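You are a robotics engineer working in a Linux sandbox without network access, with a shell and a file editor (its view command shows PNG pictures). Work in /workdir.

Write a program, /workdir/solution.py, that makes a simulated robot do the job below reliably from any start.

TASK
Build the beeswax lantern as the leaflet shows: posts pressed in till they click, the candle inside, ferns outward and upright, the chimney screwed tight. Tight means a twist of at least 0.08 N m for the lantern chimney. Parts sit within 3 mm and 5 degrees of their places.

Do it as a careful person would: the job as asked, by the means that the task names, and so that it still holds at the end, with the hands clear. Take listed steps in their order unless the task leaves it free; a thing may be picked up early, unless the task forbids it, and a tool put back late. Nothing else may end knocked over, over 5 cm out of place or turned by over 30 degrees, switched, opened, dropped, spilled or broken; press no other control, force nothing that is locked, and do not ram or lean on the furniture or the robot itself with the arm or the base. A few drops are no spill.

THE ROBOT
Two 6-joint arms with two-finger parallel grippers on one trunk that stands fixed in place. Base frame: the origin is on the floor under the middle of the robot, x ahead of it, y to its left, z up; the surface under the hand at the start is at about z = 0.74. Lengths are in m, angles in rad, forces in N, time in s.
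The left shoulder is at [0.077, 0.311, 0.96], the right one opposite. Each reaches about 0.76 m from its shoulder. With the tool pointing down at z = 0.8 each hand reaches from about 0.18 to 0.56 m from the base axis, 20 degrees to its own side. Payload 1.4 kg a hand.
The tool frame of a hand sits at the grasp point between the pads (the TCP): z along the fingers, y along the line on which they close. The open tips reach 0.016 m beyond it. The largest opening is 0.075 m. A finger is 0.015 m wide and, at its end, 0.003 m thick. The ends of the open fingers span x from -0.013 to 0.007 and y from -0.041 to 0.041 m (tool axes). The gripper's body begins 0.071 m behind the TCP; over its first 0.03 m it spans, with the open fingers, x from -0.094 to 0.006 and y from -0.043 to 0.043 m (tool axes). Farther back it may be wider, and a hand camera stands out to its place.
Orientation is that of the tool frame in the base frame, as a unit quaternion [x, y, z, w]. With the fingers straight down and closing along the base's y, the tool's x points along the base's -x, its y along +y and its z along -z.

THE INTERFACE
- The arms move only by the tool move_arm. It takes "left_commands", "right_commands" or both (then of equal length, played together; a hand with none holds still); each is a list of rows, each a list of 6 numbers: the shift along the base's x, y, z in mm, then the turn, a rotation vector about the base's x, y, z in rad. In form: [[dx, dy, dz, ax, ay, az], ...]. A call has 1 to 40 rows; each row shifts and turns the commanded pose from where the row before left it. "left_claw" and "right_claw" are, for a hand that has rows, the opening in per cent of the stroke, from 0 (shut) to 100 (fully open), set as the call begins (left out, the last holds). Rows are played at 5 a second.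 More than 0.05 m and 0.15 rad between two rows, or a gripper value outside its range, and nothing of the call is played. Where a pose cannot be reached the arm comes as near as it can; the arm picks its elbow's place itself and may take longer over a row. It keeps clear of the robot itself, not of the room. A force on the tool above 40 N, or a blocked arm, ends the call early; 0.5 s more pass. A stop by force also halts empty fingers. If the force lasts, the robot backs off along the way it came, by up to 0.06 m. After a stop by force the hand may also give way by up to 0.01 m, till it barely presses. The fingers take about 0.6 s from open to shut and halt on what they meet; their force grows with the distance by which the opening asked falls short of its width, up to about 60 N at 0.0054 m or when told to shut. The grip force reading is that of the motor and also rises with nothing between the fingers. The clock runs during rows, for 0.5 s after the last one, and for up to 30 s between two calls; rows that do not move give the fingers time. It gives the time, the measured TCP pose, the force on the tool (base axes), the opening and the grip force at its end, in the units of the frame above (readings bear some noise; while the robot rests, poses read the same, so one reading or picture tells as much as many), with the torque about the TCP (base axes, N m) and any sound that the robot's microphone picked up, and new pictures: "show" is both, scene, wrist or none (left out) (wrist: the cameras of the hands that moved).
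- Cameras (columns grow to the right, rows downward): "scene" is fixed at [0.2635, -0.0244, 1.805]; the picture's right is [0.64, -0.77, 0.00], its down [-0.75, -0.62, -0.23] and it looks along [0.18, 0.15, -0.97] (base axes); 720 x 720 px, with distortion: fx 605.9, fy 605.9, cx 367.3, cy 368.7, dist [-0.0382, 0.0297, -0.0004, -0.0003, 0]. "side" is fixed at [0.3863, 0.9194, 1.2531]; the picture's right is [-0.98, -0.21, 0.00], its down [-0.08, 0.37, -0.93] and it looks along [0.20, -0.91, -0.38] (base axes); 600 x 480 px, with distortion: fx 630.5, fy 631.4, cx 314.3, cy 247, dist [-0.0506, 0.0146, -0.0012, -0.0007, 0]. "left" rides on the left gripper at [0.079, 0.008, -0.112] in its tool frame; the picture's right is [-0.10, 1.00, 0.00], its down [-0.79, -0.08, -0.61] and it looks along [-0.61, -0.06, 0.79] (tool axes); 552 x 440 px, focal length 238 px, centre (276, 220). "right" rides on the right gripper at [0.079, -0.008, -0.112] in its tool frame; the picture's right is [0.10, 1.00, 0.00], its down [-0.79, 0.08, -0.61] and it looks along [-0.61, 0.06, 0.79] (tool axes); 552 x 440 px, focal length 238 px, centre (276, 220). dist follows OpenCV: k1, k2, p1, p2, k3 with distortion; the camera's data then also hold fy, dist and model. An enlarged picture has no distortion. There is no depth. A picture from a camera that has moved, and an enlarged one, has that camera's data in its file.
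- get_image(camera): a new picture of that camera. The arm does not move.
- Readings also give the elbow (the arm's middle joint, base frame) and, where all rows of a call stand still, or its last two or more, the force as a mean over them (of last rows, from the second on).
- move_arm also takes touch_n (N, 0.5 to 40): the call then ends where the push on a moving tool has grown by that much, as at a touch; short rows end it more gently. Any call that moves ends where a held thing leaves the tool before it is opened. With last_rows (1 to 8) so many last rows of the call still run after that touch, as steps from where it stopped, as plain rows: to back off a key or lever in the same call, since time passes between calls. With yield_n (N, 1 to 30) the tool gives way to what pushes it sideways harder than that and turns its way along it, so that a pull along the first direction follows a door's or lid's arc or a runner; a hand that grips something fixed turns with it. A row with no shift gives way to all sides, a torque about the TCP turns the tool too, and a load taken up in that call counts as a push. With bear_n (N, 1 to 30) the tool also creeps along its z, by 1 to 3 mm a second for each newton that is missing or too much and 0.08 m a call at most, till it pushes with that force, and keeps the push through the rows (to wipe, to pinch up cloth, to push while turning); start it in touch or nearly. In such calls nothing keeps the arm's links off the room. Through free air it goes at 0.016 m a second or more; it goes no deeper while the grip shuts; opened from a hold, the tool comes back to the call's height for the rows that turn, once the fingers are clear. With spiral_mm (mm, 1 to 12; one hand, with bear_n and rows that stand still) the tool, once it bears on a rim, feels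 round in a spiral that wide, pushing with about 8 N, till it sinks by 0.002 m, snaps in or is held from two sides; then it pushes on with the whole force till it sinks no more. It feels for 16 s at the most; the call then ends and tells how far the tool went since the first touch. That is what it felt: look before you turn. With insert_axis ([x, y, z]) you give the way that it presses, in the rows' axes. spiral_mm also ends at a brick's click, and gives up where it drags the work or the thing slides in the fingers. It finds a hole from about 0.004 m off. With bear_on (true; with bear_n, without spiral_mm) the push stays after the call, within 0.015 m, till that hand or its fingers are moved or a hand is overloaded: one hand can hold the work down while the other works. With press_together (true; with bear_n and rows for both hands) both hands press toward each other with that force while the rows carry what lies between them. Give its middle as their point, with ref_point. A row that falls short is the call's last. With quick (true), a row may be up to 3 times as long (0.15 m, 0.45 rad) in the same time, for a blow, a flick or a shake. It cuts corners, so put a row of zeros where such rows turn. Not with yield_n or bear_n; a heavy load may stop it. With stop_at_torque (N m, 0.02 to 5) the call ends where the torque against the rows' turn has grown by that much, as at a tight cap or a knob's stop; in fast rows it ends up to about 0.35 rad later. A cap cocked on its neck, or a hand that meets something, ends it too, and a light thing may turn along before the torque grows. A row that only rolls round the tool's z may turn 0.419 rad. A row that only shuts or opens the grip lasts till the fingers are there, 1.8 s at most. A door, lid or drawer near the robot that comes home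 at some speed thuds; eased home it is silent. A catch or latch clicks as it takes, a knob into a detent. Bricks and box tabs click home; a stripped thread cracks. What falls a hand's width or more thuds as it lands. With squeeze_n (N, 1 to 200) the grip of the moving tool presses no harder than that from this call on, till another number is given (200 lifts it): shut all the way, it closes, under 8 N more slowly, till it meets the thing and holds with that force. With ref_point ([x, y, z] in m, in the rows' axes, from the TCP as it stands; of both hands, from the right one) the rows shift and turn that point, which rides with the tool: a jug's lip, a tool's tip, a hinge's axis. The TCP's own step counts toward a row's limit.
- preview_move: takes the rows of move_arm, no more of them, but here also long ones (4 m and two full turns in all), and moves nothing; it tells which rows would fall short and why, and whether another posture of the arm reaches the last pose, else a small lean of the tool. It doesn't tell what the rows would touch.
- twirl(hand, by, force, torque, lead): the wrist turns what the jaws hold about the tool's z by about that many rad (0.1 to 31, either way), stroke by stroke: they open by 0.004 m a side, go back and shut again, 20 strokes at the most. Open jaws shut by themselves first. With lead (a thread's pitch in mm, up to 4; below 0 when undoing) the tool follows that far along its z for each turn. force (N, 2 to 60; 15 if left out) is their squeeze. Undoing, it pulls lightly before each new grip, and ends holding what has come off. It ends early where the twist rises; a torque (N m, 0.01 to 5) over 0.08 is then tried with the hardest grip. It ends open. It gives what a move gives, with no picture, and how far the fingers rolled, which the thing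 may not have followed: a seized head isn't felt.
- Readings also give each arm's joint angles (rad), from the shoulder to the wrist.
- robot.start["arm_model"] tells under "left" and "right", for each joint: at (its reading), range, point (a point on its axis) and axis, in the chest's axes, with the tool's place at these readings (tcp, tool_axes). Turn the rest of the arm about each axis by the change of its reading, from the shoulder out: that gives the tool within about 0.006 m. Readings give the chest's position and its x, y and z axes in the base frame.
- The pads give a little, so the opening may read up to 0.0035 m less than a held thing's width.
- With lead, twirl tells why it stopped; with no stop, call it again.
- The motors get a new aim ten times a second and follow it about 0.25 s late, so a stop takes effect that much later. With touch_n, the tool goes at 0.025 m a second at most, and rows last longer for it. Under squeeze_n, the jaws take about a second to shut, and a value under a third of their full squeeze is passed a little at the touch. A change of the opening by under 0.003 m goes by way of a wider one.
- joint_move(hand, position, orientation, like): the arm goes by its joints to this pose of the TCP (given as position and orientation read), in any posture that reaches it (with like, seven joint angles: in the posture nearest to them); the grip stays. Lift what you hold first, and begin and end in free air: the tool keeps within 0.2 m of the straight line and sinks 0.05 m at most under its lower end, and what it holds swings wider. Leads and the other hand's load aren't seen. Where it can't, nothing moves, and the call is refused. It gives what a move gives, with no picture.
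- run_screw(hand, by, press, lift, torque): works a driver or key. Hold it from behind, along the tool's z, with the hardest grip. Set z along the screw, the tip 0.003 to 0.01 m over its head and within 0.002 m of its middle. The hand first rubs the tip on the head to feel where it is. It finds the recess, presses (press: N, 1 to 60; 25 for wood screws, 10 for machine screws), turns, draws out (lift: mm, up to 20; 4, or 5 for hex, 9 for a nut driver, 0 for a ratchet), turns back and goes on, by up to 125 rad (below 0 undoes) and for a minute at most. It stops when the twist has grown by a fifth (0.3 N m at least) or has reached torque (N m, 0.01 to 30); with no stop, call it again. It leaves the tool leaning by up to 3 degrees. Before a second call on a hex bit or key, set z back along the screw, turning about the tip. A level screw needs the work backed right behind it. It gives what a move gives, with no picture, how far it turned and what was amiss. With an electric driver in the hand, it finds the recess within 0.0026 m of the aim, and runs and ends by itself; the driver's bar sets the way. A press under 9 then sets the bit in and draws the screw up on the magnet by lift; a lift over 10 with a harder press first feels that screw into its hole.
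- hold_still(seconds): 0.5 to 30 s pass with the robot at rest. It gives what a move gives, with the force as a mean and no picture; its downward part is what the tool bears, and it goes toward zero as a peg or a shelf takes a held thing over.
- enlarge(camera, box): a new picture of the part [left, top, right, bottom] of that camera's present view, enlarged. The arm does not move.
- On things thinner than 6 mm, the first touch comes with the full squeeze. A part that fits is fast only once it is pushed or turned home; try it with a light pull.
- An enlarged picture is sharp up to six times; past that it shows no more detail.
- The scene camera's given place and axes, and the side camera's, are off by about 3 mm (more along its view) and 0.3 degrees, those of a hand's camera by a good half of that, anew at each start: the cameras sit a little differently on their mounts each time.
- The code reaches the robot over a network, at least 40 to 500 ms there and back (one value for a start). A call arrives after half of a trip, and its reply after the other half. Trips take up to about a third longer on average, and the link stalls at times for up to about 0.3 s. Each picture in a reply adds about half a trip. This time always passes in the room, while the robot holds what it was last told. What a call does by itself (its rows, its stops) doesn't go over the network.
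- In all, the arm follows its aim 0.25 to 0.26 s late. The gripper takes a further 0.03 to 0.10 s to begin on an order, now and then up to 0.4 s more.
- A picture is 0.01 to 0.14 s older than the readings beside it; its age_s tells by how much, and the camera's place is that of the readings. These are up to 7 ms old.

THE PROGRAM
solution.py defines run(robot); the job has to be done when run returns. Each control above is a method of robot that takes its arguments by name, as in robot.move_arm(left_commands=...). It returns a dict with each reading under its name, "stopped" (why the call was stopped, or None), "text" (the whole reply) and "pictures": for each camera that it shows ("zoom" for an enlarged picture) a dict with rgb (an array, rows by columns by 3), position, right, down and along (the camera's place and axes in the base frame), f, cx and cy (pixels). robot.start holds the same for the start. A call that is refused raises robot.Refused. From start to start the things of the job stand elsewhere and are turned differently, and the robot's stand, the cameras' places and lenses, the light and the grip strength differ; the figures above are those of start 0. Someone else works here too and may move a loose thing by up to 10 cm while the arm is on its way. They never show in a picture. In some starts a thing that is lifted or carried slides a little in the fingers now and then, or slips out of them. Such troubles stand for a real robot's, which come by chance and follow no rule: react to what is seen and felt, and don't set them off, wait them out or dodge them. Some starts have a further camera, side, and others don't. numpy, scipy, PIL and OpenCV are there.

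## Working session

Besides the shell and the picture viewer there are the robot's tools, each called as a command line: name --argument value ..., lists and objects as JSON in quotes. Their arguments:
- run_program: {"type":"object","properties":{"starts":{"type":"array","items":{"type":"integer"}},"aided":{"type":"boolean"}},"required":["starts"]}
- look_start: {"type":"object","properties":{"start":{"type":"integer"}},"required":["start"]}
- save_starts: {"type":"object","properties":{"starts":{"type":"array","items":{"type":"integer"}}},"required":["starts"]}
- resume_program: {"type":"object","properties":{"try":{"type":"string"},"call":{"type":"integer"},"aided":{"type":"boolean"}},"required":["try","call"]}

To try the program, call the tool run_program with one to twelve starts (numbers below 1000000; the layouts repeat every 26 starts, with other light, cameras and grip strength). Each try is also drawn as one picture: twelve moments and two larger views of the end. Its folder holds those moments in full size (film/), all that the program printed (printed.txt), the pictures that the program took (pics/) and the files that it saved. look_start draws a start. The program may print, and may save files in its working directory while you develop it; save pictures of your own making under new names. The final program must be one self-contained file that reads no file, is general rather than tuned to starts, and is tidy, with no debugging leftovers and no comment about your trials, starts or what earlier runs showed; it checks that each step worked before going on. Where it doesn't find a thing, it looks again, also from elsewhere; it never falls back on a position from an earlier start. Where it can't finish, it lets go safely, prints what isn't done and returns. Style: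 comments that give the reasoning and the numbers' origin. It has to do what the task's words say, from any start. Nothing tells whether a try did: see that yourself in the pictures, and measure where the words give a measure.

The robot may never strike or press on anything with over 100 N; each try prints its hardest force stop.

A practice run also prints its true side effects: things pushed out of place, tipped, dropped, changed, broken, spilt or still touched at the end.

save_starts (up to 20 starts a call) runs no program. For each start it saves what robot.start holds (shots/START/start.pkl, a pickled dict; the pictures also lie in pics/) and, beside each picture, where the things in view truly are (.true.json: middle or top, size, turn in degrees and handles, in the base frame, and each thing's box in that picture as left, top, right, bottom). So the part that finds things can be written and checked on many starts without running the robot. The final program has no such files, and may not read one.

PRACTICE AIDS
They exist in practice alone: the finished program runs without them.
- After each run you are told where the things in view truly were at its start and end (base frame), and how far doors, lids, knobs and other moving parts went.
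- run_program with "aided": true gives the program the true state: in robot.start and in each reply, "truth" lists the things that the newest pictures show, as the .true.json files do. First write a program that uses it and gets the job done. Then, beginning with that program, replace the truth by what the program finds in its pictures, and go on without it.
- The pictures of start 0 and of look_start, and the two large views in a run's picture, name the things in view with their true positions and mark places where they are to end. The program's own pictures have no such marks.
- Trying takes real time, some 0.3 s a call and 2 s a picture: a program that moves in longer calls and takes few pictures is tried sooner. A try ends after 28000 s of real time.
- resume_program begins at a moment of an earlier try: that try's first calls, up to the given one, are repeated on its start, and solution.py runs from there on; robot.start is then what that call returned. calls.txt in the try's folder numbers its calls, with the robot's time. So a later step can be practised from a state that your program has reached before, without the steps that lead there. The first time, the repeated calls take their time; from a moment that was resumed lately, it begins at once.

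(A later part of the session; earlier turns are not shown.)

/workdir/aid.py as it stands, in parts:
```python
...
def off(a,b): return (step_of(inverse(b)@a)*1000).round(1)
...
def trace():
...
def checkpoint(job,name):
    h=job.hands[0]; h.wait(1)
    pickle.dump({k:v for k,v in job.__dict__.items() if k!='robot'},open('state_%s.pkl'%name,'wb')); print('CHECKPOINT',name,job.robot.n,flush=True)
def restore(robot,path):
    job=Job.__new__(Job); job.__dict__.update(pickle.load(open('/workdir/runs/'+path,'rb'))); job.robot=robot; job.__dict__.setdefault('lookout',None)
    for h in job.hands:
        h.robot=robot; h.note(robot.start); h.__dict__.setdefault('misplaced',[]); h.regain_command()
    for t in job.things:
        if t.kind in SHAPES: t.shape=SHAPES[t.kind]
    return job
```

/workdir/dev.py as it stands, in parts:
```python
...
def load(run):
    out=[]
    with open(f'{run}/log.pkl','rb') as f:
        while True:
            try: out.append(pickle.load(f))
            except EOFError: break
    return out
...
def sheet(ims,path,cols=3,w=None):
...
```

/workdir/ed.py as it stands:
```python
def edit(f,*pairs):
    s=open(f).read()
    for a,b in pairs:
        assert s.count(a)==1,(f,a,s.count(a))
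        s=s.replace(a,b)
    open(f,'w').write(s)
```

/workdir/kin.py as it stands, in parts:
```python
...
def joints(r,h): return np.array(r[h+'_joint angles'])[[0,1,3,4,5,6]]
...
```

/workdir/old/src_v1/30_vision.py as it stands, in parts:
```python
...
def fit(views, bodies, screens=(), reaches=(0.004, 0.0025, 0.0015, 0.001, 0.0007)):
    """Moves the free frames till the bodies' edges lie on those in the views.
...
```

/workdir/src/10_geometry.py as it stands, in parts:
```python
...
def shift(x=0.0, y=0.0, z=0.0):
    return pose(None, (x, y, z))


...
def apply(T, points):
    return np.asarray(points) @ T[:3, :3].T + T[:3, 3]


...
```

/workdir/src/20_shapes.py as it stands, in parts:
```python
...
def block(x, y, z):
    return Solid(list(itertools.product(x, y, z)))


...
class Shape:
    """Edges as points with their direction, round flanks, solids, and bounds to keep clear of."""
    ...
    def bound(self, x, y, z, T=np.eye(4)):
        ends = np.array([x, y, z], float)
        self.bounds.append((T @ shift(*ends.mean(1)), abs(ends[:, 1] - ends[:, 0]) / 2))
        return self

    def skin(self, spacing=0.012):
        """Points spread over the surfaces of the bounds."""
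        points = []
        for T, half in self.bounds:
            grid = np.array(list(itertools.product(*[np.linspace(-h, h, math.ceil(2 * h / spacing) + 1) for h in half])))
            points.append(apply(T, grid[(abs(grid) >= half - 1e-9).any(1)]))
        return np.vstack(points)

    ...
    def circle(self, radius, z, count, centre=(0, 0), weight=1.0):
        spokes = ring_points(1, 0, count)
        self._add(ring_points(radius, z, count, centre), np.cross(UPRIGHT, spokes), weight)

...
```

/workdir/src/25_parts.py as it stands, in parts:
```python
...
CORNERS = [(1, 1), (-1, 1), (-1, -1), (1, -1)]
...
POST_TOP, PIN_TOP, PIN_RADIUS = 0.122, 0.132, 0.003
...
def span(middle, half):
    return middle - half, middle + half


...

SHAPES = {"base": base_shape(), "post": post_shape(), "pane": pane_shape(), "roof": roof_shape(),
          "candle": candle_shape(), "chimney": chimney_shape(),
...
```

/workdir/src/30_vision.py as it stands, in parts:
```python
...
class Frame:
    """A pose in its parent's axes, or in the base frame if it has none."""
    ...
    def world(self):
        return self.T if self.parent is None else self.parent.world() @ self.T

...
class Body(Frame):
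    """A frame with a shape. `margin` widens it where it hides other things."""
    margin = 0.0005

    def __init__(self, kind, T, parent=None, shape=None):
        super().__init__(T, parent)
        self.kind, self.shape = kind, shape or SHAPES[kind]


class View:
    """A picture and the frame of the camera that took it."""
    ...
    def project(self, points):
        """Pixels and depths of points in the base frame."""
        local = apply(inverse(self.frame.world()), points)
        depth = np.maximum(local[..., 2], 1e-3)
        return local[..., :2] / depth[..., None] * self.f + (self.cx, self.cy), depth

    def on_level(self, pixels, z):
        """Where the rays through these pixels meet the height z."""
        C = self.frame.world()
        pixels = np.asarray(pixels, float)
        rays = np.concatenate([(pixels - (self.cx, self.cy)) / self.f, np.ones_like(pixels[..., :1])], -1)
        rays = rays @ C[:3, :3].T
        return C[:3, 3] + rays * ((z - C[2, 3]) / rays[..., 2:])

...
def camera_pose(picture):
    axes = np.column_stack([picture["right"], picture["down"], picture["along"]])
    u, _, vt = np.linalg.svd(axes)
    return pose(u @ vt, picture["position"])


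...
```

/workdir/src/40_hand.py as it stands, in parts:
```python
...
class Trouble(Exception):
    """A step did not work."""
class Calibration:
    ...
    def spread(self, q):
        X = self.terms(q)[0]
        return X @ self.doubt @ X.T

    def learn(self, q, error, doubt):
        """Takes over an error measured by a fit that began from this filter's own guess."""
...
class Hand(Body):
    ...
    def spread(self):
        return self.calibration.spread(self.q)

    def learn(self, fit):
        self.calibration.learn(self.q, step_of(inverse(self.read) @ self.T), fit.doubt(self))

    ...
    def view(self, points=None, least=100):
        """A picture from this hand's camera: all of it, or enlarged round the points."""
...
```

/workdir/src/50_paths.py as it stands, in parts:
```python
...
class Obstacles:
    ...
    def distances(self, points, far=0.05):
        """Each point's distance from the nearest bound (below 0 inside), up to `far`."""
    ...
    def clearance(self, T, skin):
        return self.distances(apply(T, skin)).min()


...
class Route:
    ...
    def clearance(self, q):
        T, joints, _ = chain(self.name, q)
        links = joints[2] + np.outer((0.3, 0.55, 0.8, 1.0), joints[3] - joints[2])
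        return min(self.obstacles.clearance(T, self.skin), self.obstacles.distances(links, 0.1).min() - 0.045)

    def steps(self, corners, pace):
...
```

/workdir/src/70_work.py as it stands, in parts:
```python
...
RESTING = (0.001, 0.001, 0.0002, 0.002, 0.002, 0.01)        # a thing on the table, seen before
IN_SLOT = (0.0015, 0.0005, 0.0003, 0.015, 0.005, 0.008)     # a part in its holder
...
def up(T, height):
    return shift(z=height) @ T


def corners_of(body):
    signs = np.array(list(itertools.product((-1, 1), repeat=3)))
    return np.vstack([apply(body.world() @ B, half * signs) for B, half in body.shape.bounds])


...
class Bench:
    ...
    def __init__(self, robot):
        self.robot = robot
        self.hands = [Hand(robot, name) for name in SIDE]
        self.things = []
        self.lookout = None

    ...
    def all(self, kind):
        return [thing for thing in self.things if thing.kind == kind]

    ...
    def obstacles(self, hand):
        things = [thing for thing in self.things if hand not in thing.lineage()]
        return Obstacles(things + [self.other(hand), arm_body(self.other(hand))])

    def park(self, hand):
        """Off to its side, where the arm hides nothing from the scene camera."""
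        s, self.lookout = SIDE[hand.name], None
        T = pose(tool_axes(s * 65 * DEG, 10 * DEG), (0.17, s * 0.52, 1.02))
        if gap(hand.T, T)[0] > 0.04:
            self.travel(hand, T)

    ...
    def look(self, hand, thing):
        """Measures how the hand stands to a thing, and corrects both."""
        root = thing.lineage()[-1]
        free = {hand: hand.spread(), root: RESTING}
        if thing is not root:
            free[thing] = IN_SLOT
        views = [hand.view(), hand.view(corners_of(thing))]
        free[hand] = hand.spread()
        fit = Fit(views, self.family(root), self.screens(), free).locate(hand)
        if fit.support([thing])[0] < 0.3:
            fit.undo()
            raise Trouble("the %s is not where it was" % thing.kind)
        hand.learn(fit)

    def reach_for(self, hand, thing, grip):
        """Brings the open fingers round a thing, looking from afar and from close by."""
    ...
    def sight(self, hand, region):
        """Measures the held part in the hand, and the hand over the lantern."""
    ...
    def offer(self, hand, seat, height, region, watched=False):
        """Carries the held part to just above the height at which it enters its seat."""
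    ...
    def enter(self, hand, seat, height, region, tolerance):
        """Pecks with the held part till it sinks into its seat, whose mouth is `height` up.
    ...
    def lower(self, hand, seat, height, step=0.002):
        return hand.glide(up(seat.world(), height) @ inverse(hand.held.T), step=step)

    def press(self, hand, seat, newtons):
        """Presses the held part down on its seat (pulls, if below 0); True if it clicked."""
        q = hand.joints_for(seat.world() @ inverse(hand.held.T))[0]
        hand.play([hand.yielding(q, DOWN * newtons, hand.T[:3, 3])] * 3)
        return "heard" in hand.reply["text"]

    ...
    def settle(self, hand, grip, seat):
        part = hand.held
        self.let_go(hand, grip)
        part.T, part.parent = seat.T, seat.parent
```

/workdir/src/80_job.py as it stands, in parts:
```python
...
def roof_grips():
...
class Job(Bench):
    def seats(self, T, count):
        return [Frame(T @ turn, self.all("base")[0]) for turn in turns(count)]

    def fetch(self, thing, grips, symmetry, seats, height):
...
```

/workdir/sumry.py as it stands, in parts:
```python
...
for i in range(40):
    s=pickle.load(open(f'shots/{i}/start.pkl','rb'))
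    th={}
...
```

resume_program --try "014_start7" --call 240

```text
start 7: the program crashed; ended at 802 s after 268 calls; force stops 0; side effects: ln pane3 is still touched; picture: runs/020_start7/film.png
truly, at the start (base frame, m): lantern base middle [0.407, -0.05, 0.753], turned -140.0 degrees; votive candle middle [0.489, -0.485, 0.765], turned 82.0 degrees; beeswax pane middle [0.415, -0.369, 0.8], turned -92.0 degrees; beeswax pane middle [0.455, -0.37, 0.8], turned -92.0 degrees; beeswax pane middle [0.495, -0.372, 0.8], turned -92.0 degrees; beeswax pane middle [0.535, -0.374, 0.8], turned -92.0 degrees; lantern roof middle [0.585, 0.275, 0.755], turned -83.0 degrees; lantern post middle [0.386, 0.283, 0.814], turned -105.0 degrees; lantern post middle [0.374, 0.237, 0.814], turned -105.0 degrees; lantern post middle [0.361, 0.19, 0.814], turned -105.0 degrees; lantern post middle [0.349, 0.144, 0.814], turned -105.0 degrees; lantern chimney middle [0.394, -0.198, 0.762], turned 166.0 degrees; post holder middle [0.367, 0.213, 0.75], turned -105.0 degrees; pane holder middle [0.475, -0.371, 0.753], turned -92.0 degrees; roof rest middle [0.515, 0.231, 0.746], turned -58.0 degrees; leaflet middle [0.686, -0.08, 0.873], turned -99.0 degrees
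truly, at the end (base frame, m): lantern base middle [0.305, -0.038, 0.753], turned -121.0 degrees; votive candle middle [0.304, -0.038, 0.785], turned 148.0 degrees; beeswax pane middle [0.332, 0.006, 0.82], turned 149.0 degrees; beeswax pane middle [0.349, -0.065, 0.82], turned 59.0 degrees; beeswax pane middle [0.278, -0.082, 0.82], turned -31.0 degrees; beeswax pane middle [0.259, -0.011, 0.957], turned -121.0 degrees; lantern roof middle [0.585, 0.275, 0.755], turned -83.0 degrees; lantern post middle [0.288, 0.034, 0.82], turned -122.0 degrees; lantern post middle [0.234, -0.055, 0.82], turned -122.0 degrees; lantern post middle [0.376, -0.021, 0.82], turned -122.0 degrees; lantern post middle [0.322, -0.109, 0.82], turned -123.0 degrees; lantern chimney middle [0.394, -0.198, 0.762], turned 166.0 degrees; post holder middle [0.365, 0.214, 0.75], turned -105.0 degrees; roof rest middle [0.515, 0.231, 0.746], turned -58.0 degrees
Traceback (most recent call last):
  File "solution.py", line 13, in run
    j.offer(h,seat,H,edge,True)
    ~~~~~~~^^^^^^^^^^^^^^^^^^^^
  File "/workdir/aid.py", line 60, in g
    r=f(s,*a,**k)
  File "/workdir/src/70_work.py", line 227, in offer
    self.post_lookout(hand, seat, height)
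    ~~~~~~~~~~~~~~~~~^^^^^^^^^^^^^^^^^^^^
  File "/workdir/aid.py", line 60, in g
    r=f(s,*a,**k)
  File "/workdir/src/70_work.py", line 196, in post_lookout
    self.travel(lookout, best[1], claw=FULL_OPENING)
    ~~~~~~~~~~~^^^^^^^^^^^^^^^^^^^^^^^^^^^^^^^^^^^^^
  File "/workdir/aid.py", line 60, in g
    r=f(s,*a,**k)
  File "/workdir/src/70_work.py", line 103, in travel
    raise Trouble("the %s hand was stopped on its way: %s" % (hand.name, hand.reply["stopped"]))
lib.Trouble: the left hand was stopped on its way: None
```

```bash
cd /workdir; cat peek.sh; grep -v "^ *fit" runs/020_start7/out.txt | cut -c1-220 | tail -40; tail -5 runs/020_start7/calls.txt | cut -c1-300
```

```text
#!/bin/bash
# peek.sh RUN PATTERN : lines of a run's trace
grep -E "$2" runs/$1/out.txt | sed 's/^ *//; s/  */ /g; s/\[ /[/g' | cut -c1-${3:-150}
> lower(right,.,0.0,0.004) #237
  #238 r  [273.3 -77.8 856.8] lag [ 2 -8 -9  8  7  6] F [ 0.2 -0.4  2.5] w 0.004 59.1 
  = True
  off [-0.1 -0.9  0.  -5.3 -2.5 -1. ]
> press(right,.,3) #238
  #239 r  [272.6 -78.2 856.3] lag [  2  -8 -10   6  -2   4] F [ 1.1 -0.5  3.5] w 0.004 58.8 
  = False
  off [-0.6 -1.6 -0.4 -6.9 -1.  -1. ]
> settle(right,grip(tilt 10),.) #239
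  > let_go(right,grip(tilt 10)) #239
    #240 r  [272.8 -78.1 856.9] lag [ 0 -2  0  0  0  0] F [1.  0.7 1.4] w 0.004 58.7 
    #241 r claw 0.013 [272.8 -78.1 856.9] lag [ 0 -2  0  0  0  0] F [0.7 1.7 1. ] w 0.0136 0.0 
    #242 r  [272.7 -78.2 897.3] lag [  0  12  10 -10  -5   3] F [ 0.1 -0.4 -1.3] w 0.0136 0.1 
> fetch(pane,.,1,.,0.112) #242
  > choose(pane,.,.,.,0.112) #242
    = (0.3787,right,grip(tilt 10),[0 0 0],.)
  > take(right,pane,grip(tilt 10)) #242
    > reach_for(right,pane,grip(tilt 10)) #242
      > travel(left,[ 170  520 1020]) #242
        #243 l  [ 169.2  519.8 1017.8] lag [ 2 -8 13 -7 -3 -3] F [-0.9 -1.5 -0.5] w 0.075 0.0 
      > travel(right,[ 534 -386  910]) #243
        #244 r claw 0.020 [ 535.1 -387.8  912.2] lag [ -1 -18   0  -4   6   4] F [ 0.3  0.  -0.6] w 0.0198 0.0 
      > look(right,pane) #244
      #247 r  [ 533.6 -379.5  874.3] lag [-4 11 -2  2  5 -1] F [ 3.2 -1.3  0.6] w 0.0198 0.0 
      > look(right,pane) #247
      steer True 9 [ 0.  -0.9 -0.2  2.5 -5.3 -0.4]
      #259 r  [ 534.1 -379.4  839.1] lag [ -3 -14  -5   6  -5  -6] F [-0.1 -0.1  1. ] w 0.0198 0.2 
      steer True 4 [-0.1 -0.7 -0.7  5.2 -5.5 -0.9]
    #264 r claw 0.000 [ 534.3 -378.6  837.2] lag [-1 -1 -4  5  2  0] F [0.9 0.7 1.1] w 0.0035 59.0 
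    #265 r  [ 534.3 -378.6  866.6] lag [  3  26 -12   9   2   5] F [ 0.  -0.4 -0.3] w 0.0035 59.4 
  = (right,grip(tilt 10),.)
> offer(right,.,0.11,.,True) #265
  > travel(right,[258 -16 996]) #265
    #266 r  [256.  -14.6 994.5] lag [ 4 12 -4  4 -3 -2] F [2.9 1.1 0.9] w 0.0035 58.8 
  > post_lookout(right,.,0.11) #266
    > travel(left,[158  11 954]) #266
      #268 l claw 0.075 [148.6 250.7 921.5] lag [-2  0  0  2  0  0] F [0.1 0.2 0. ] w 0.075 0.1 ["left hand out of reach, approached as far as the arm can: row 30 (row 30: the arm would meet the robot's body; short by 0.
      !! TROUBLE the left hand was stopped on its way: None
    !! TROUBLE the left hand was stopped on its way: None
  !! TROUBLE the left hand was stopped on its way: None
504 784.6 s move_arm
505 787.3 s move_arm
506 793.6 s move_arm
507 801.4 s move_arm
508 802.2 s joint_move
```

```bash
cd /workdir; grep -E "> (enter|sight|lower)|steer" runs/020_start7/out.txt | cut -c1-110 | head -120
```

```text
      steer True 2 [-0.6  0.2  0.9  5.8 -9.7  2.1]
  > sight(right,.) #15
> enter(right,.,0.11,.,(0.0006,0.0004,0.0012,0.025,0.014,0.006)) #20
  steer True 3 [ 1.  -0.2 -0.1 12.9 -7.5 -0.4]
  > sight(right,.) #23
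  steer True 6 [ 0.2  0.3  0.7 22.7 -7.5  2.8]
  steer False 1 [ 0.  -0.1 -2.6 24.7 -7.9 -0.8]
> lower(right,.,0.116) #34
> enter(right,.,0.11,.,(0.0006,0.0004,0.0012,0.025,0.014,0.006)) #35
  steer True 1 [-0.8 -0.4  1.8 -4.2  4.3 -6.9]
  > sight(right,.) #36
  steer True 4 [-0.1  0.2  0.4 -0.4  0.3  1.3]
  steer True 1 [-0.2  0.3 -0.8 15.4 -2.4  1.3]
> lower(right,.,0.116) #45
> enter(right,.,0.11,.,(0.0006,0.0004,0.0012,0.025,0.014,0.006)) #46
  steer True 2 [-0.2 -0.6 -0.  -0.7  0.4 -0.4]
  > sight(right,.) #48
  steer False 6 [-0.2  0.7 -1.3 -7.5 -1.3 -1.4]
  steer False 1 [-0.3  0.   4.5 -8.4 -1.1 -1.4]
  steer False 6 [ -0.2   0.3  -1.3 -13.9  -0.3  -0.3]
  steer True 1 [-0.3 -0.1  0.2 -6.  -1.8 -0.3]
> lower(right,.,0.0,0.004) #66
  > sight(right,.) #84
> enter(right,.,0.11,.,(0.0006,0.0004,0.0012,0.025,0.014,0.006)) #89
  steer True 1 [-0.8  0.2 -0.5  1.7  8.6 -1.6]
  > sight(right,.) #90
  steer False 6 [-1.1  0.1 -1.   3.4 18.  -0.9]
  steer False 1 [-0.3 -0.2  5.  -1.6  3.8 -0.8]
  steer False 6 [-0.9  0.1 -0.1 -1.6  2.8 -2.8]
  steer True 1 [-0.5  0.  -0.6 -1.5  1.7 -2.8]
> lower(right,.,0.116) #108
> enter(right,.,0.11,.,(0.0006,0.0004,0.0012,0.025,0.014,0.006)) #109
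  > sight(right,.) #109
  steer True 2 [-0.5  0.2 -0.7  2.9 11.8 -0.8]
  steer True 1 [-0.4  0.1 -0.8  3.  11.8 -0.9]
> lower(right,.,0.116) #116
> enter(right,.,0.11,.,(0.0006,0.0004,0.0012,0.025,0.014,0.006)) #117
  > sight(right,.) #117
  steer True 6 [ 0.5  0.2 -0.4 -2.8  5.9  2.7]
  steer True 1 [ 0.1 -0.1 -0.6 -3.7  7.4 -1.7]
> lower(right,.,0.0,0.004) #128
      steer True 2 [ 0.  -0.3  0.7  1.6  7.7  1.4]
  > sight(right,.) #148
> enter(right,.,0.11,.,(0.0006,0.0004,0.0012,0.025,0.014,0.006)) #153
  steer True 1 [  0.4  -0.3  -1.4 -22.7   3.8  -2.7]
  > sight(right,.) #154
  steer True 5 [  0.2   0.3   0.4 -19.7   1.2  -1.1]
  steer False 1 [ -0.2  -0.9  -0.5 -20.4   1.6  -2.9]
> lower(right,.,0.116) #164
> enter(right,.,0.11,.,(0.0006,0.0004,0.0012,0.025,0.014,0.006)) #165
  > sight(right,.) #165
  steer True 4 [ -0.1  -0.3   0.  -10.8  -4.3  -2.2]
  steer False 1 [ -0.3   0.7  -0.5 -25.6  -0.8  -0.1]
> lower(right,.,0.116) #174
> enter(right,.,0.11,.,(0.0006,0.0004,0.0012,0.025,0.014,0.006)) #175
  steer True 2 [-0.5 -0.4 -0.4 -5.2 -1.2  1.3]
  > sight(right,.) #177
  steer True 2 [ -0.3  -0.   -0.2 -10.7   1.8   0.5]
  steer False 1 [ -0.4  -0.5   4.8 -17.1   3.7  -1.5]
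  steer False 6 [ -0.5  -0.7  -0.2 -12.8   2.3   0.7]
  steer False 1 [ -0.2   0.1   4.4 -18.7   3.9   0.7]
  steer True 3 [-0.3  0.2 -0.1 -8.8  1.2 -1.1]
  steer False 1 [ -0.    1.    4.8 -12.9   2.3  -0.1]
  steer True 3 [-0.4 -0.3 -0.2 -8.1  0.9 -0. ]
  steer False 1 [ -0.2  -0.1   4.2 -14.1   2.1  -0. ]
  steer True 2 [-0.  -0.   0.5  1.7 -2.5 -1.3]
  > sight(right,.) #201
  steer True 2 [-0.2  0.3 -0.9 -7.1  3.4 -1.4]
  steer False 1 [ -0.1   0.4   4.6 -11.9   4.7  -1.4]
  steer True 3 [-0.1  0.1  0.2 -7.4  5.3  2.2]
  steer False 1 [ -0.3  -0.4   4.3 -16.1   7.9  -2.8]
  steer True 5 [ 0.3 -0.1 -0.2 -9.2 -0.8  1.5]
  steer False 1 [  0.7   0.6   4.2 -13.5  -0.5  -2.5]
  steer False 6 [ -0.1  -1.4   0.7 -14.4  -0.6   1.4]
  steer False 1 [  0.5   0.6   4.  -21.1   1.2   0.4]
  steer True 1 [ 0.2 -0.7  0.1 -7.9 -2.7  1.5]
  > sight(right,.) #226
  steer False 6 [ -0.7  -0.6   0.4 -12.2   1.1  -1.2]
  steer False 1 [ -0.3   0.5  -0.4 -27.1   4.7  -0.4]
> lower(right,.,0.0,0.004) #237
      steer True 9 [ 0.  -0.9 -0.2  2.5 -5.3 -0.4]
      steer True 4 [-0.1 -0.7 -0.7  5.2 -5.5 -0.9]
```

```bash
cd /workdir; grep "out of reach" runs/020_start7/out.txt | cut -c100-700; ls runs/020_start7/film | head -20
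```

```text
eft hand out of reach, approached as far as the arm can: row 30 (row 30: the arm would meet the robot's body; short by 0.009 m and 0.105 rad)"]
00_367s.png
01_387s.png
02_437s.png
03_461s.png
04_486s.png
05_539s.png
06_570s.png
07_635s.png
08_669s.png
09_704s.png
10_782s.png
11_802s.png
```

View /workdir/runs/020_start7/film.png

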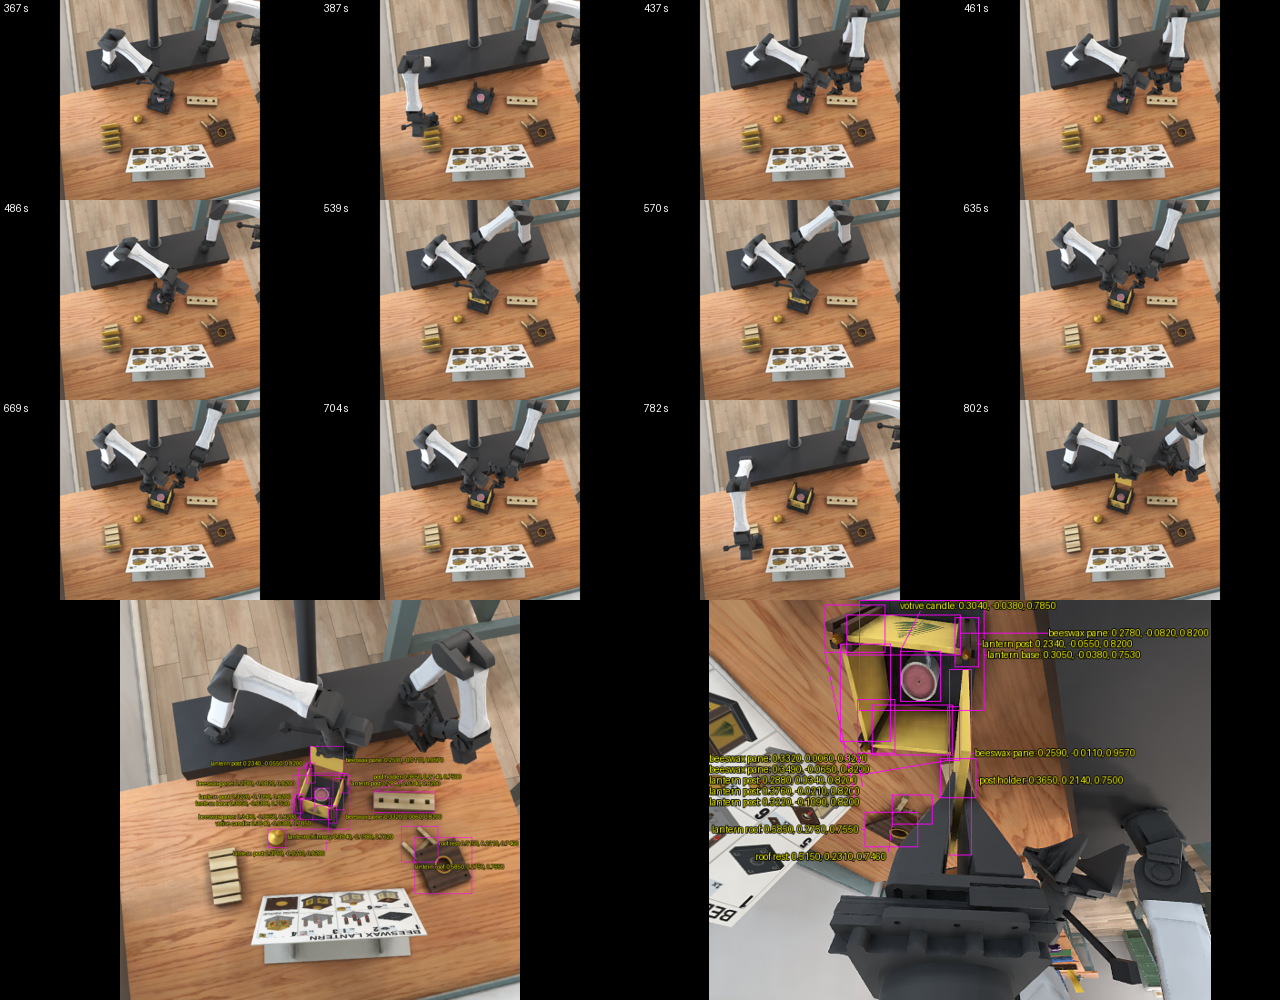

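```bash
cd /workdir; cat lib.py dev.py t8.py | cut -c1-220; sed -n 1,40p s2.py | cut -c1-200
```

```text
"""Loads the parts of the program into one namespace, with drawing aids."""
import glob as _g
for _f in sorted(_g.glob('/workdir/src/*.py')): exec(compile(open(_f).read(),_f,'exec'))
from dev import Log,load,pic,sheet
import os,json,pickle,time
def overlay(view,sets,scale=2,crop=None):
    sets=getattr(sets,'sets',sets)
    im=cv2.resize(view.image.clip(0,255).astype(np.uint8)[:,:,::-1],None,fx=scale,fy=scale,interpolation=cv2.INTER_CUBIC)
    im=(255*(im/255.)**0.7).astype(np.uint8)
    for e in sets:
        if e.view is not view: continue
        e.place()
        ok=(abs(e.misses())<np.maximum(0.8,0.0004*view.f/e.depth))&(e.strength>0.3) if len(e.found)==len(e.pixels) else np.zeros(len(e.pixels),bool)
        for p,n,o in zip(e.pixels,e.normals,ok):
            t=np.array([n[1],-n[0]])*2.5; c=p*scale-0.5
            cv2.line(im,tuple(((c-t)*16).astype(int)),tuple(((c+t)*16).astype(int)),(0,255,0) if o else (255,0,255),1,cv2.LINE_AA,4)
    if crop is not None: im=im[int(crop[1]*scale):int(crop[3]*scale),int(crop[0]*scale):int(crop[2]*scale)]
    return im
def runpics(run):
    """log entries with their pictures attached"""
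    L=load(run); files=sorted(_g.glob(run+'/pics/*.png'),key=lambda f:int(os.path.basename(f).split('_')[0]))
    groups={}
    for f in files: groups.setdefault(int(os.path.basename(f).split('_')[0]),[]).append(f)
    keys=sorted(groups); k=0
    for e in L:
        if e[3]['pictures']:
            for f in groups[keys[k]]:
                c=os.path.basename(f)[:-4].split('_')[1]
                if c in e[3]['pictures']: e[3]['pictures'][c]['file']=f
            k+=1
    return L
def getpic(p):
    p=dict(p); p['rgb']=cv2.imread(p['file'])[:,:,::-1].copy(); return p
NAMES={'lantern base':'base','lantern post':'post','beeswax pane':'pane','lantern roof':'roof','votive candle':'candle','lantern chimney':'chimney','post holder':'post holder','pane holder':'pane holder'}
def truth_poses(T):
    return [(NAMES[x['name']],standing(x['centre'][0],x['centre'][1],x['yaw']*DEG,x['foot_top_z'][0])) for x in T if x['name'] in NAMES]
"""Development helpers (never part of the final program)."""
import pickle, json, glob, os, time
import numpy as np, cv2
from scipy.spatial.transform import Rotation as Ro
np.set_printoptions(precision=4,suppress=True,linewidth=170)
class Log:
    """Wraps the robot and keeps every call with its reply."""
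    def __init__(s,robot):
        s.r=robot; s.start=robot.start; s.Refused=robot.Refused; s.n=0; s.f=open('log.pkl','wb'); s.tag=''
        s.dump('start',{},robot.start)
    def dump(s,name,kw,r):
        q={k:v for k,v in r.items() if k!='pictures'}
        q['pictures']={c:{k:v for k,v in p.items() if k!='rgb'} for c,p in r.get('pictures',{}).items()}
        pickle.dump((s.n,name,kw,q,s.tag),s.f); s.f.flush()
    def __getattr__(s,name):
        def call(**kw):
            r=getattr(s.r,name)(**kw); s.n+=1; s.dump(name,kw,r); return r
        return call
def load(run):
    out=[]
    with open(f'{run}/log.pkl','rb') as f:
        while True:
            try: out.append(pickle.load(f))
            except EOFError: break
    return out
def pic(path):
    path=path.replace('.png','')
    p=json.load(open(path+'.json'))
    for k in('position','right','down','along','dist'):
        if k in p: p[k]=np.array(p[k])
    p['rgb']=cv2.imread(path+'.png')[:,:,::-1].copy()
    return p
def sheet(ims,path,cols=3,w=None):
    ims=[cv2.imread(i) if isinstance(i,str) else i for i in ims]
    if w: ims=[cv2.resize(i,(w,int(round(i.shape[0]*w/i.shape[1]))),interpolation=cv2.INTER_AREA) for i in ims]
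    H=max(i.shape[0] for i in ims);W=max(i.shape[1] for i in ims)
    rows=(len(ims)+cols-1)//cols
    o=np.zeros((H*rows,W*cols,3),np.uint8)
    for k,i in enumerate(ims): o[k//cols*H:k//cols*H+i.shape[0],k%cols*W:k%cols*W+i.shape[1]]=i
    cv2.imwrite(path,o)
from aid import *
class Fake:
    def __init__(s,i): s.start=pickle.load(open('/workdir/shots/%d/start.pkl'%i,'rb')); s.n=0
def bench(i):
    j=Job(Fake(i)); world_from_truth(j,s2.truth(i)); return j
if __name__=='__main__':
  grips=[Grip(tool_at((along*math.cos(h*DEG),0,PANE_HEIGHT-0.008),tilt,h),PANE_THICK,0.02,0.02,0.028) for h in(0,180) for tilt,along in((-40,0.0),(-25,-0.025),(-25,0.02),(-12,-0.02),(0,-0.012),(10,-0.006),(20,0),(32,0),(
  for i in range(26):
    j=bench(i); R=j.hands[1]; rack=j.all('pane holder')[0]; out=[]
    for p in j.all('pane'):
        s=''
        for g in grips:
            e=min(R.ease(up(p.world()@g.tool,h)) for h in(0,0.028))
            s+='#' if e>0.1 else '+' if e>0.03 else '.'
        out.append('%.2f '%norm(p.world()[:2,3]-shoulder('right')[:2])+s[:10]+' '+s[10:])
    print('%2d %4d'%(i,np.degrees(wrap(yaw_of(rack.T)+np.pi/2-bearing('right',rack.T[:3,3])))),' | '.join(out))
import pickle, json, numpy as np, glob
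def truth(i):
    th={}
    for c in ['scene','side','left','right']:
        try: t=json.load(open(f'shots/{i}/pics/000_{c}.true.json'))['things']
        except: continue
        for x in t: th[(x['name'],tuple(x['centre']))]=x
    return list(th.values())
if __name__=='__main__':
  names=set()
  for i in range(40):
    T=truth(i); d={x['name']:x for x in T}; names|=set((x['name'],tuple(x['size'])) for x in T)
    def f(n,z=False):
        if n not in d: return '   --   '
        x=d[n]; return '%.2f,%5.2f'%tuple(x['centre'][:2])+(' %4d'%x['yaw'] if z else '')
    print('%2d'%i,'B',f('lantern base',1),'|PH',f('post holder',1),'|pane',f('pane holder',1),'|roof',f('lantern roof',1),d['lantern roof']['centre'][2],d['lantern roof']['tilt'],'|rest',f('roof rest'
  print(names)
```

```bash
cd /workdir; cat > t17.py <<'E'
from lib import *
ims=[]
for i in (0,7,11,20):
    st=pickle.load(open(f'shots/{i}/start.pkl','rb'))
    for c in ('scene','side'):
        if c not in st['pictures']: continue
        p=st['pictures'][c]; v=View(p,Frame(camera_pose(p)))
        im=(255*(v.image.clip(0,255)[:,:,::-1]/255)**0.7).astype(np.uint8).copy()
        def box(x,y,z,col):
            s=Shape(); s.box(x,y,z,0.004); px,_=v.project(s.points)
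            for a in px: cv2.circle(im,tuple(a.astype(int)),1,col,-1)
        box((-0.12,0.14),(-0.42,0.42),(0.74,0.79),(0,255,0))
        for s in (1,-1): box((0.0,0.12),span(0.3*s,0.06),(0.79,0.98),(0,0,255))
        box((-0.04,0.04),(-0.04,0.04),(0.79,1.3),(255,0,0))
        ims.append(im)
print(len(ims))
sheet(ims[:4],'v/a.jpg',2)
E
python t17.py
```

```text
8
```

View /workdir/v/a.jpg

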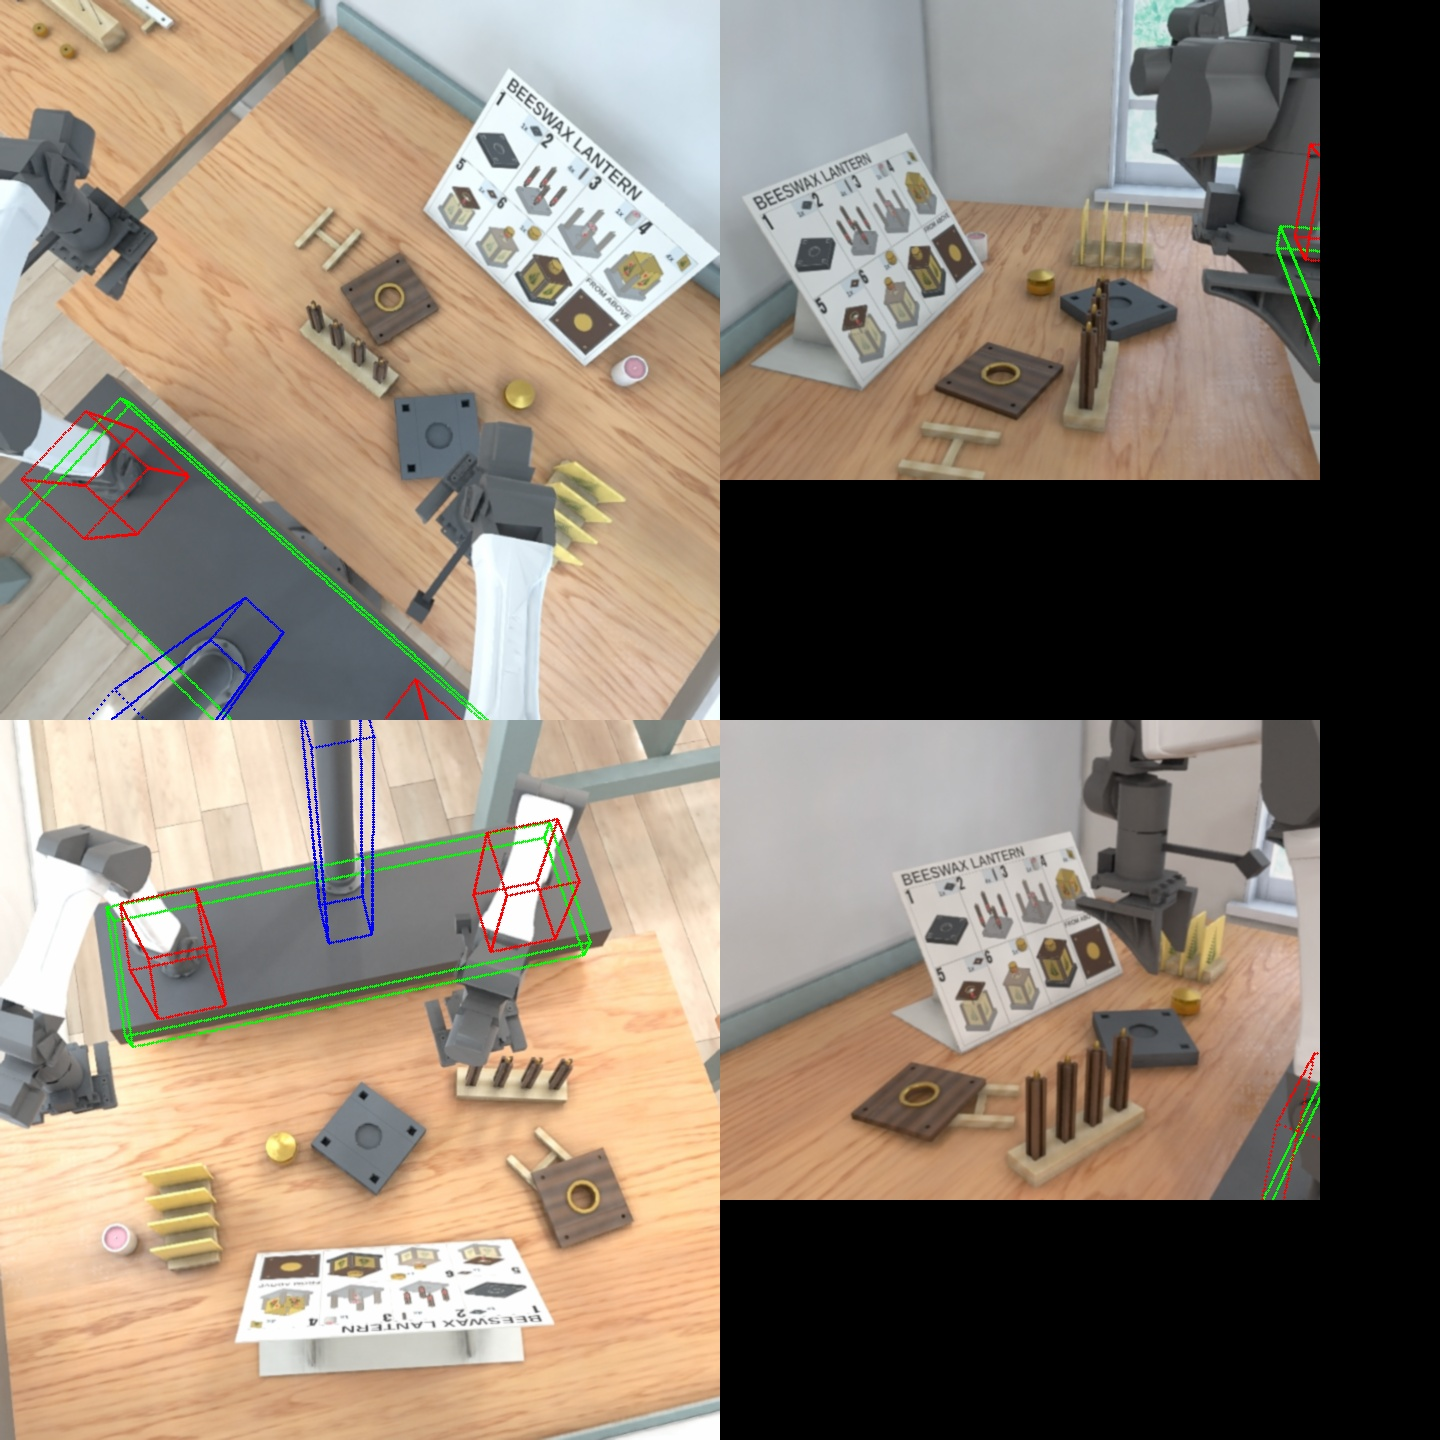

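```bash
cd /workdir; cat > t17.py <<'E'
from lib import *
def V(i,c='scene'):
    st=pickle.load(open(f'shots/{i}/start.pkl','rb')); p=st['pictures'][c]; return View(p,Frame(camera_pose(p)))
a,b=V(0),V(7)
for z in (0.8,0.85,0.88,0.9,0.92):
    print(z,'FL',a.on_level([108,374],z)[:2],b.on_level([611,184],z)[:2],'FR',b.on_level([111,308],z)[:2],'pole',a.on_level([205,675],z)[:2],b.on_level([343,160],z)[:2],'ped',a.on_level([115,472],z)[:2],b.on_level([181,240],z)[:2])
E
python t17.py
```

```text
0.8 FL [0.1578 0.4618] [0.0785 0.4754] FR [ 0.1235 -0.44  ] pole [-0.079   0.0118] [-0.0759  0.0116] ped [0.049 0.335] [ 0.0207 -0.3025]
0.85 FL [0.1631 0.4376] [0.1038 0.4536] FR [ 0.1472 -0.4291] pole [-0.0619  0.01  ] [-0.0451  0.0064] ped [0.0597 0.3171] [ 0.0481 -0.2965]
0.88 FL [0.1662 0.4231] [0.119  0.4405] FR [ 0.1615 -0.4225] pole [-0.0517  0.009 ] [-0.0266  0.0032] ped [0.0661 0.3064] [ 0.0646 -0.2929]
0.9 FL [0.1683 0.4134] [0.1292 0.4318] FR [ 0.171  -0.4182] pole [-0.0449  0.0082] [-0.0142  0.0011] ped [0.0704 0.2993] [ 0.0755 -0.2905]
0.92 FL [0.1704 0.4037] [0.1393 0.4231] FR [ 0.1804 -0.4138] pole [-0.0381  0.0075] [-0.0019 -0.001 ] ped [0.0747 0.2921] [ 0.0865 -0.2881]
```

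```bash
cd /workdir; cat ed.py; grep -n CHECKPOINT runs/017_start7/out.txt; tail -2 runs/017_start7/calls.txt; python - <<'E'
import sys; sys.path.insert(0,'/workdir')
from ed import edit
edit('src/25_parts.py',('''SHAPES = {"base"''','''def trunk_shape():
    """The robot's slab, the arms' pedestals and the pole, as the scene camera shows them."""
    shape = Shape()
    for extent in [((-0.15, 0.168), span(0, 0.425), (0.84, 0.89)), (span(-0.04, 0.04), span(0, 0.04), (0.89, 1.8)),
                   (span(0.06, 0.045), span(0.3, 0.045), (0.89, 1.0)), (span(0.06, 0.045), span(-0.3, 0.045), (0.89, 1.0))]:
        shape.bound(*extent)
        shape.solids.append(block(*extent))
    return shape


SHAPES = {"trunk": trunk_shape(), "base"'''))
edit('src/30_vision.py',('''    margin = 0.0005
''','''    margin = 0.0005
    doubt = None        # the spread of its pose, till it has been seen from close by
'''))
edit('src/70_work.py',('self.things = []','self.things = [Body("trunk", np.eye(4))]'),
('''        free = {hand: hand.spread(), root: RESTING}
        if thing is not root:
            free[thing] = IN_SLOT
        views = [hand.view(), hand.view(corners_of(thing))]
        free[hand] = hand.spread()
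''','''        views = [hand.view(), hand.view(corners_of(thing))]
        free = {hand: hand.spread(), root: RESTING if root.doubt is None else root.doubt}
        if thing is not root:
            free[thing] = IN_SLOT
'''),
('''            raise Trouble("the %s is not where it was" % thing.kind)
        hand.learn(fit)
''','''            raise Trouble("the %s is not where it was" % thing.kind)
        hand.learn(fit)
        root.doubt = fit.doubt(root) + np.diag(np.square(RESTING))
'''))
edit('src/50_paths.py',('''        return min(self.obstacles.clearance(T, self.skin), self.obstacles.distances(links, 0.1).min() - 0.045)
''','''        skin = apply(T, self.skin)
        upper_arm = joints[1] + np.outer(np.linspace(0, 1, 7), joints[2] - joints[1])
        own = norm(skin[::6, None] - upper_arm, axis=2).min()
        return min(self.obstacles.distances(skin).min(), self.obstacles.distances(links, 0.1).min() - 0.045, own - 0.05)
'''))
edit('aid.py',('''    for t in job.things:
        if t.kind''','''    if not job.all('trunk'): job.things.append(Body('trunk',np.eye(4)))
    for t in job.things:
        if t.kind'''))
edit('t8.py',("class Fake:\n","class Fake:\n    class Refused(Exception): pass\n    def joint_move(s,**k): raise s.Refused()\n"))
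E
cat > solution.py <<'E'
import sys; sys.path.insert(0,'/workdir')
from aid import *
trace()
def run(robot):
    r=Log(robot); j=restore(r,'017_start7/state_panes.pkl'); L,R=j.hands
    base=j.all('base')[0]; roof=j.all('roof')[0]
    roof.doubt=(0.003,0.003,0.006,0.06,0.06,0.03); roof.T=up(roof.T,0.008)
    PIN=PIN_TOP-POST_TOP
    h,g,seat=j.fetch(roof,roof_grips(),4,j.seats(shift(z=POSTS_TOP),4),PIN+0.028)
    region=np.array([(sx*0.066,sy*0.066,-0.01) for sx,sy in CORNERS])
    j.offer(h,seat,PIN,region)
    j.enter(h,seat,PIN,region,(0.0008,0.0008,0.0012,0.015,0.015,0.01))
    j.lower(h,seat,0.0)
    for n in (3,6,10): j.press(h,seat,n)
    j.sight(h,apply(seat.world(),region)); print(off(roof.world(),seat.world()))
    j.settle(h,g,seat)
    j.park(h)
    checkpoint(j,'roof')
E
```

```text
def edit(f,*pairs):
    s=open(f).read()
    for a,b in pairs:
        assert s.count(a)==1,(f,a,s.count(a))
        s=s.replace(a,b)
    open(f,'w').write(s)
314:CHECKPOINT panes 346
585 822.2 s move_arm
586 823.0 s move_arm
```

resume_program --try "017_start7" --call 586

```text
start 7: the program crashed; ended at 829 s after 16 calls; force stops 1, the hardest at 40 N; side effects: ln roof is still touched; picture: runs/021_start7/film.png
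truly, at the start (base frame, m): lantern base middle [0.407, -0.05, 0.753], turned -140.0 degrees; votive candle middle [0.489, -0.485, 0.765], turned 82.0 degrees; beeswax pane middle [0.415, -0.369, 0.8], turned -92.0 degrees; beeswax pane middle [0.455, -0.37, 0.8], turned -92.0 degrees; beeswax pane middle [0.495, -0.372, 0.8], turned -92.0 degrees; beeswax pane middle [0.535, -0.374, 0.8], turned -92.0 degrees; lantern roof middle [0.585, 0.275, 0.755], turned -83.0 degrees; lantern post middle [0.386, 0.283, 0.814], turned -105.0 degrees; lantern post middle [0.374, 0.237, 0.814], turned -105.0 degrees; lantern post middle [0.361, 0.19, 0.814], turned -105.0 degrees; lantern post middle [0.349, 0.144, 0.814], turned -105.0 degrees; lantern chimney middle [0.394, -0.198, 0.762], turned 166.0 degrees; post holder middle [0.367, 0.213, 0.75], turned -105.0 degrees; pane holder middle [0.475, -0.371, 0.753], turned -92.0 degrees; roof rest middle [0.515, 0.231, 0.746], turned -58.0 degrees; leaflet middle [0.686, -0.08, 0.873], turned -99.0 degrees
truly, at the end (base frame, m): lantern base middle [0.296, -0.052, 0.786], turned -121.0 degrees; votive candle middle [0.287, -0.066, 0.813], turned 148.0 degrees; beeswax pane middle [0.276, -0.104, 0.943], turned 161.0 degrees; beeswax pane middle [0.455, -0.37, 0.8], turned -92.0 degrees; beeswax pane middle [0.495, -0.372, 0.8], turned -92.0 degrees; beeswax pane middle [0.535, -0.374, 0.8], turned -92.0 degrees; lantern roof middle [0.334, -0.035, 0.935], turned -122.0 degrees; lantern post middle [0.256, -0.017, 0.871], turned -122.0 degrees; lantern post middle [0.211, -0.093, 0.816], turned -122.0 degrees; lantern post middle [0.346, -0.072, 0.871], turned -122.0 degrees; lantern post middle [0.299, -0.147,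 0.816], turned -123.0 degrees; lantern chimney middle [0.394, -0.198, 0.762], turned 166.0 degrees; post holder middle [0.365, 0.214, 0.75], turned -105.0 degrees; roof rest middle [0.515, 0.231, 0.746], turned -58.0 degrees; leaflet middle [0.686, -0.08, 0.873], turned -99.0 degrees; pane holder middle [0.475, -0.371, 0.753], turned -92.0 degrees
Traceback (most recent call last):
  File "solution.py", line 11, in run
    j.offer(h,seat,PIN,region)
    ~~~~~~~^^^^^^^^^^^^^^^^^^^
  File "/workdir/aid.py", line 60, in g
    r=f(s,*a,**k)
  File "/workdir/src/70_work.py", line 228, in offer
    self.sight(hand, apply(up(seat.world(), height + 0.014), region))
    ~~~~~~~~~~^^^^^^^^^^^^^^^^^^^^^^^^^^^^^^^^^^^^^^^^^^^^^^^^^^^^^^^
  File "/workdir/aid.py", line 60, in g
    r=f(s,*a,**k)
  File "/workdir/src/70_work.py", line 211, in sight
    raise Trouble("the base is not where it was")
lib.Trouble: the base is not where it was
```

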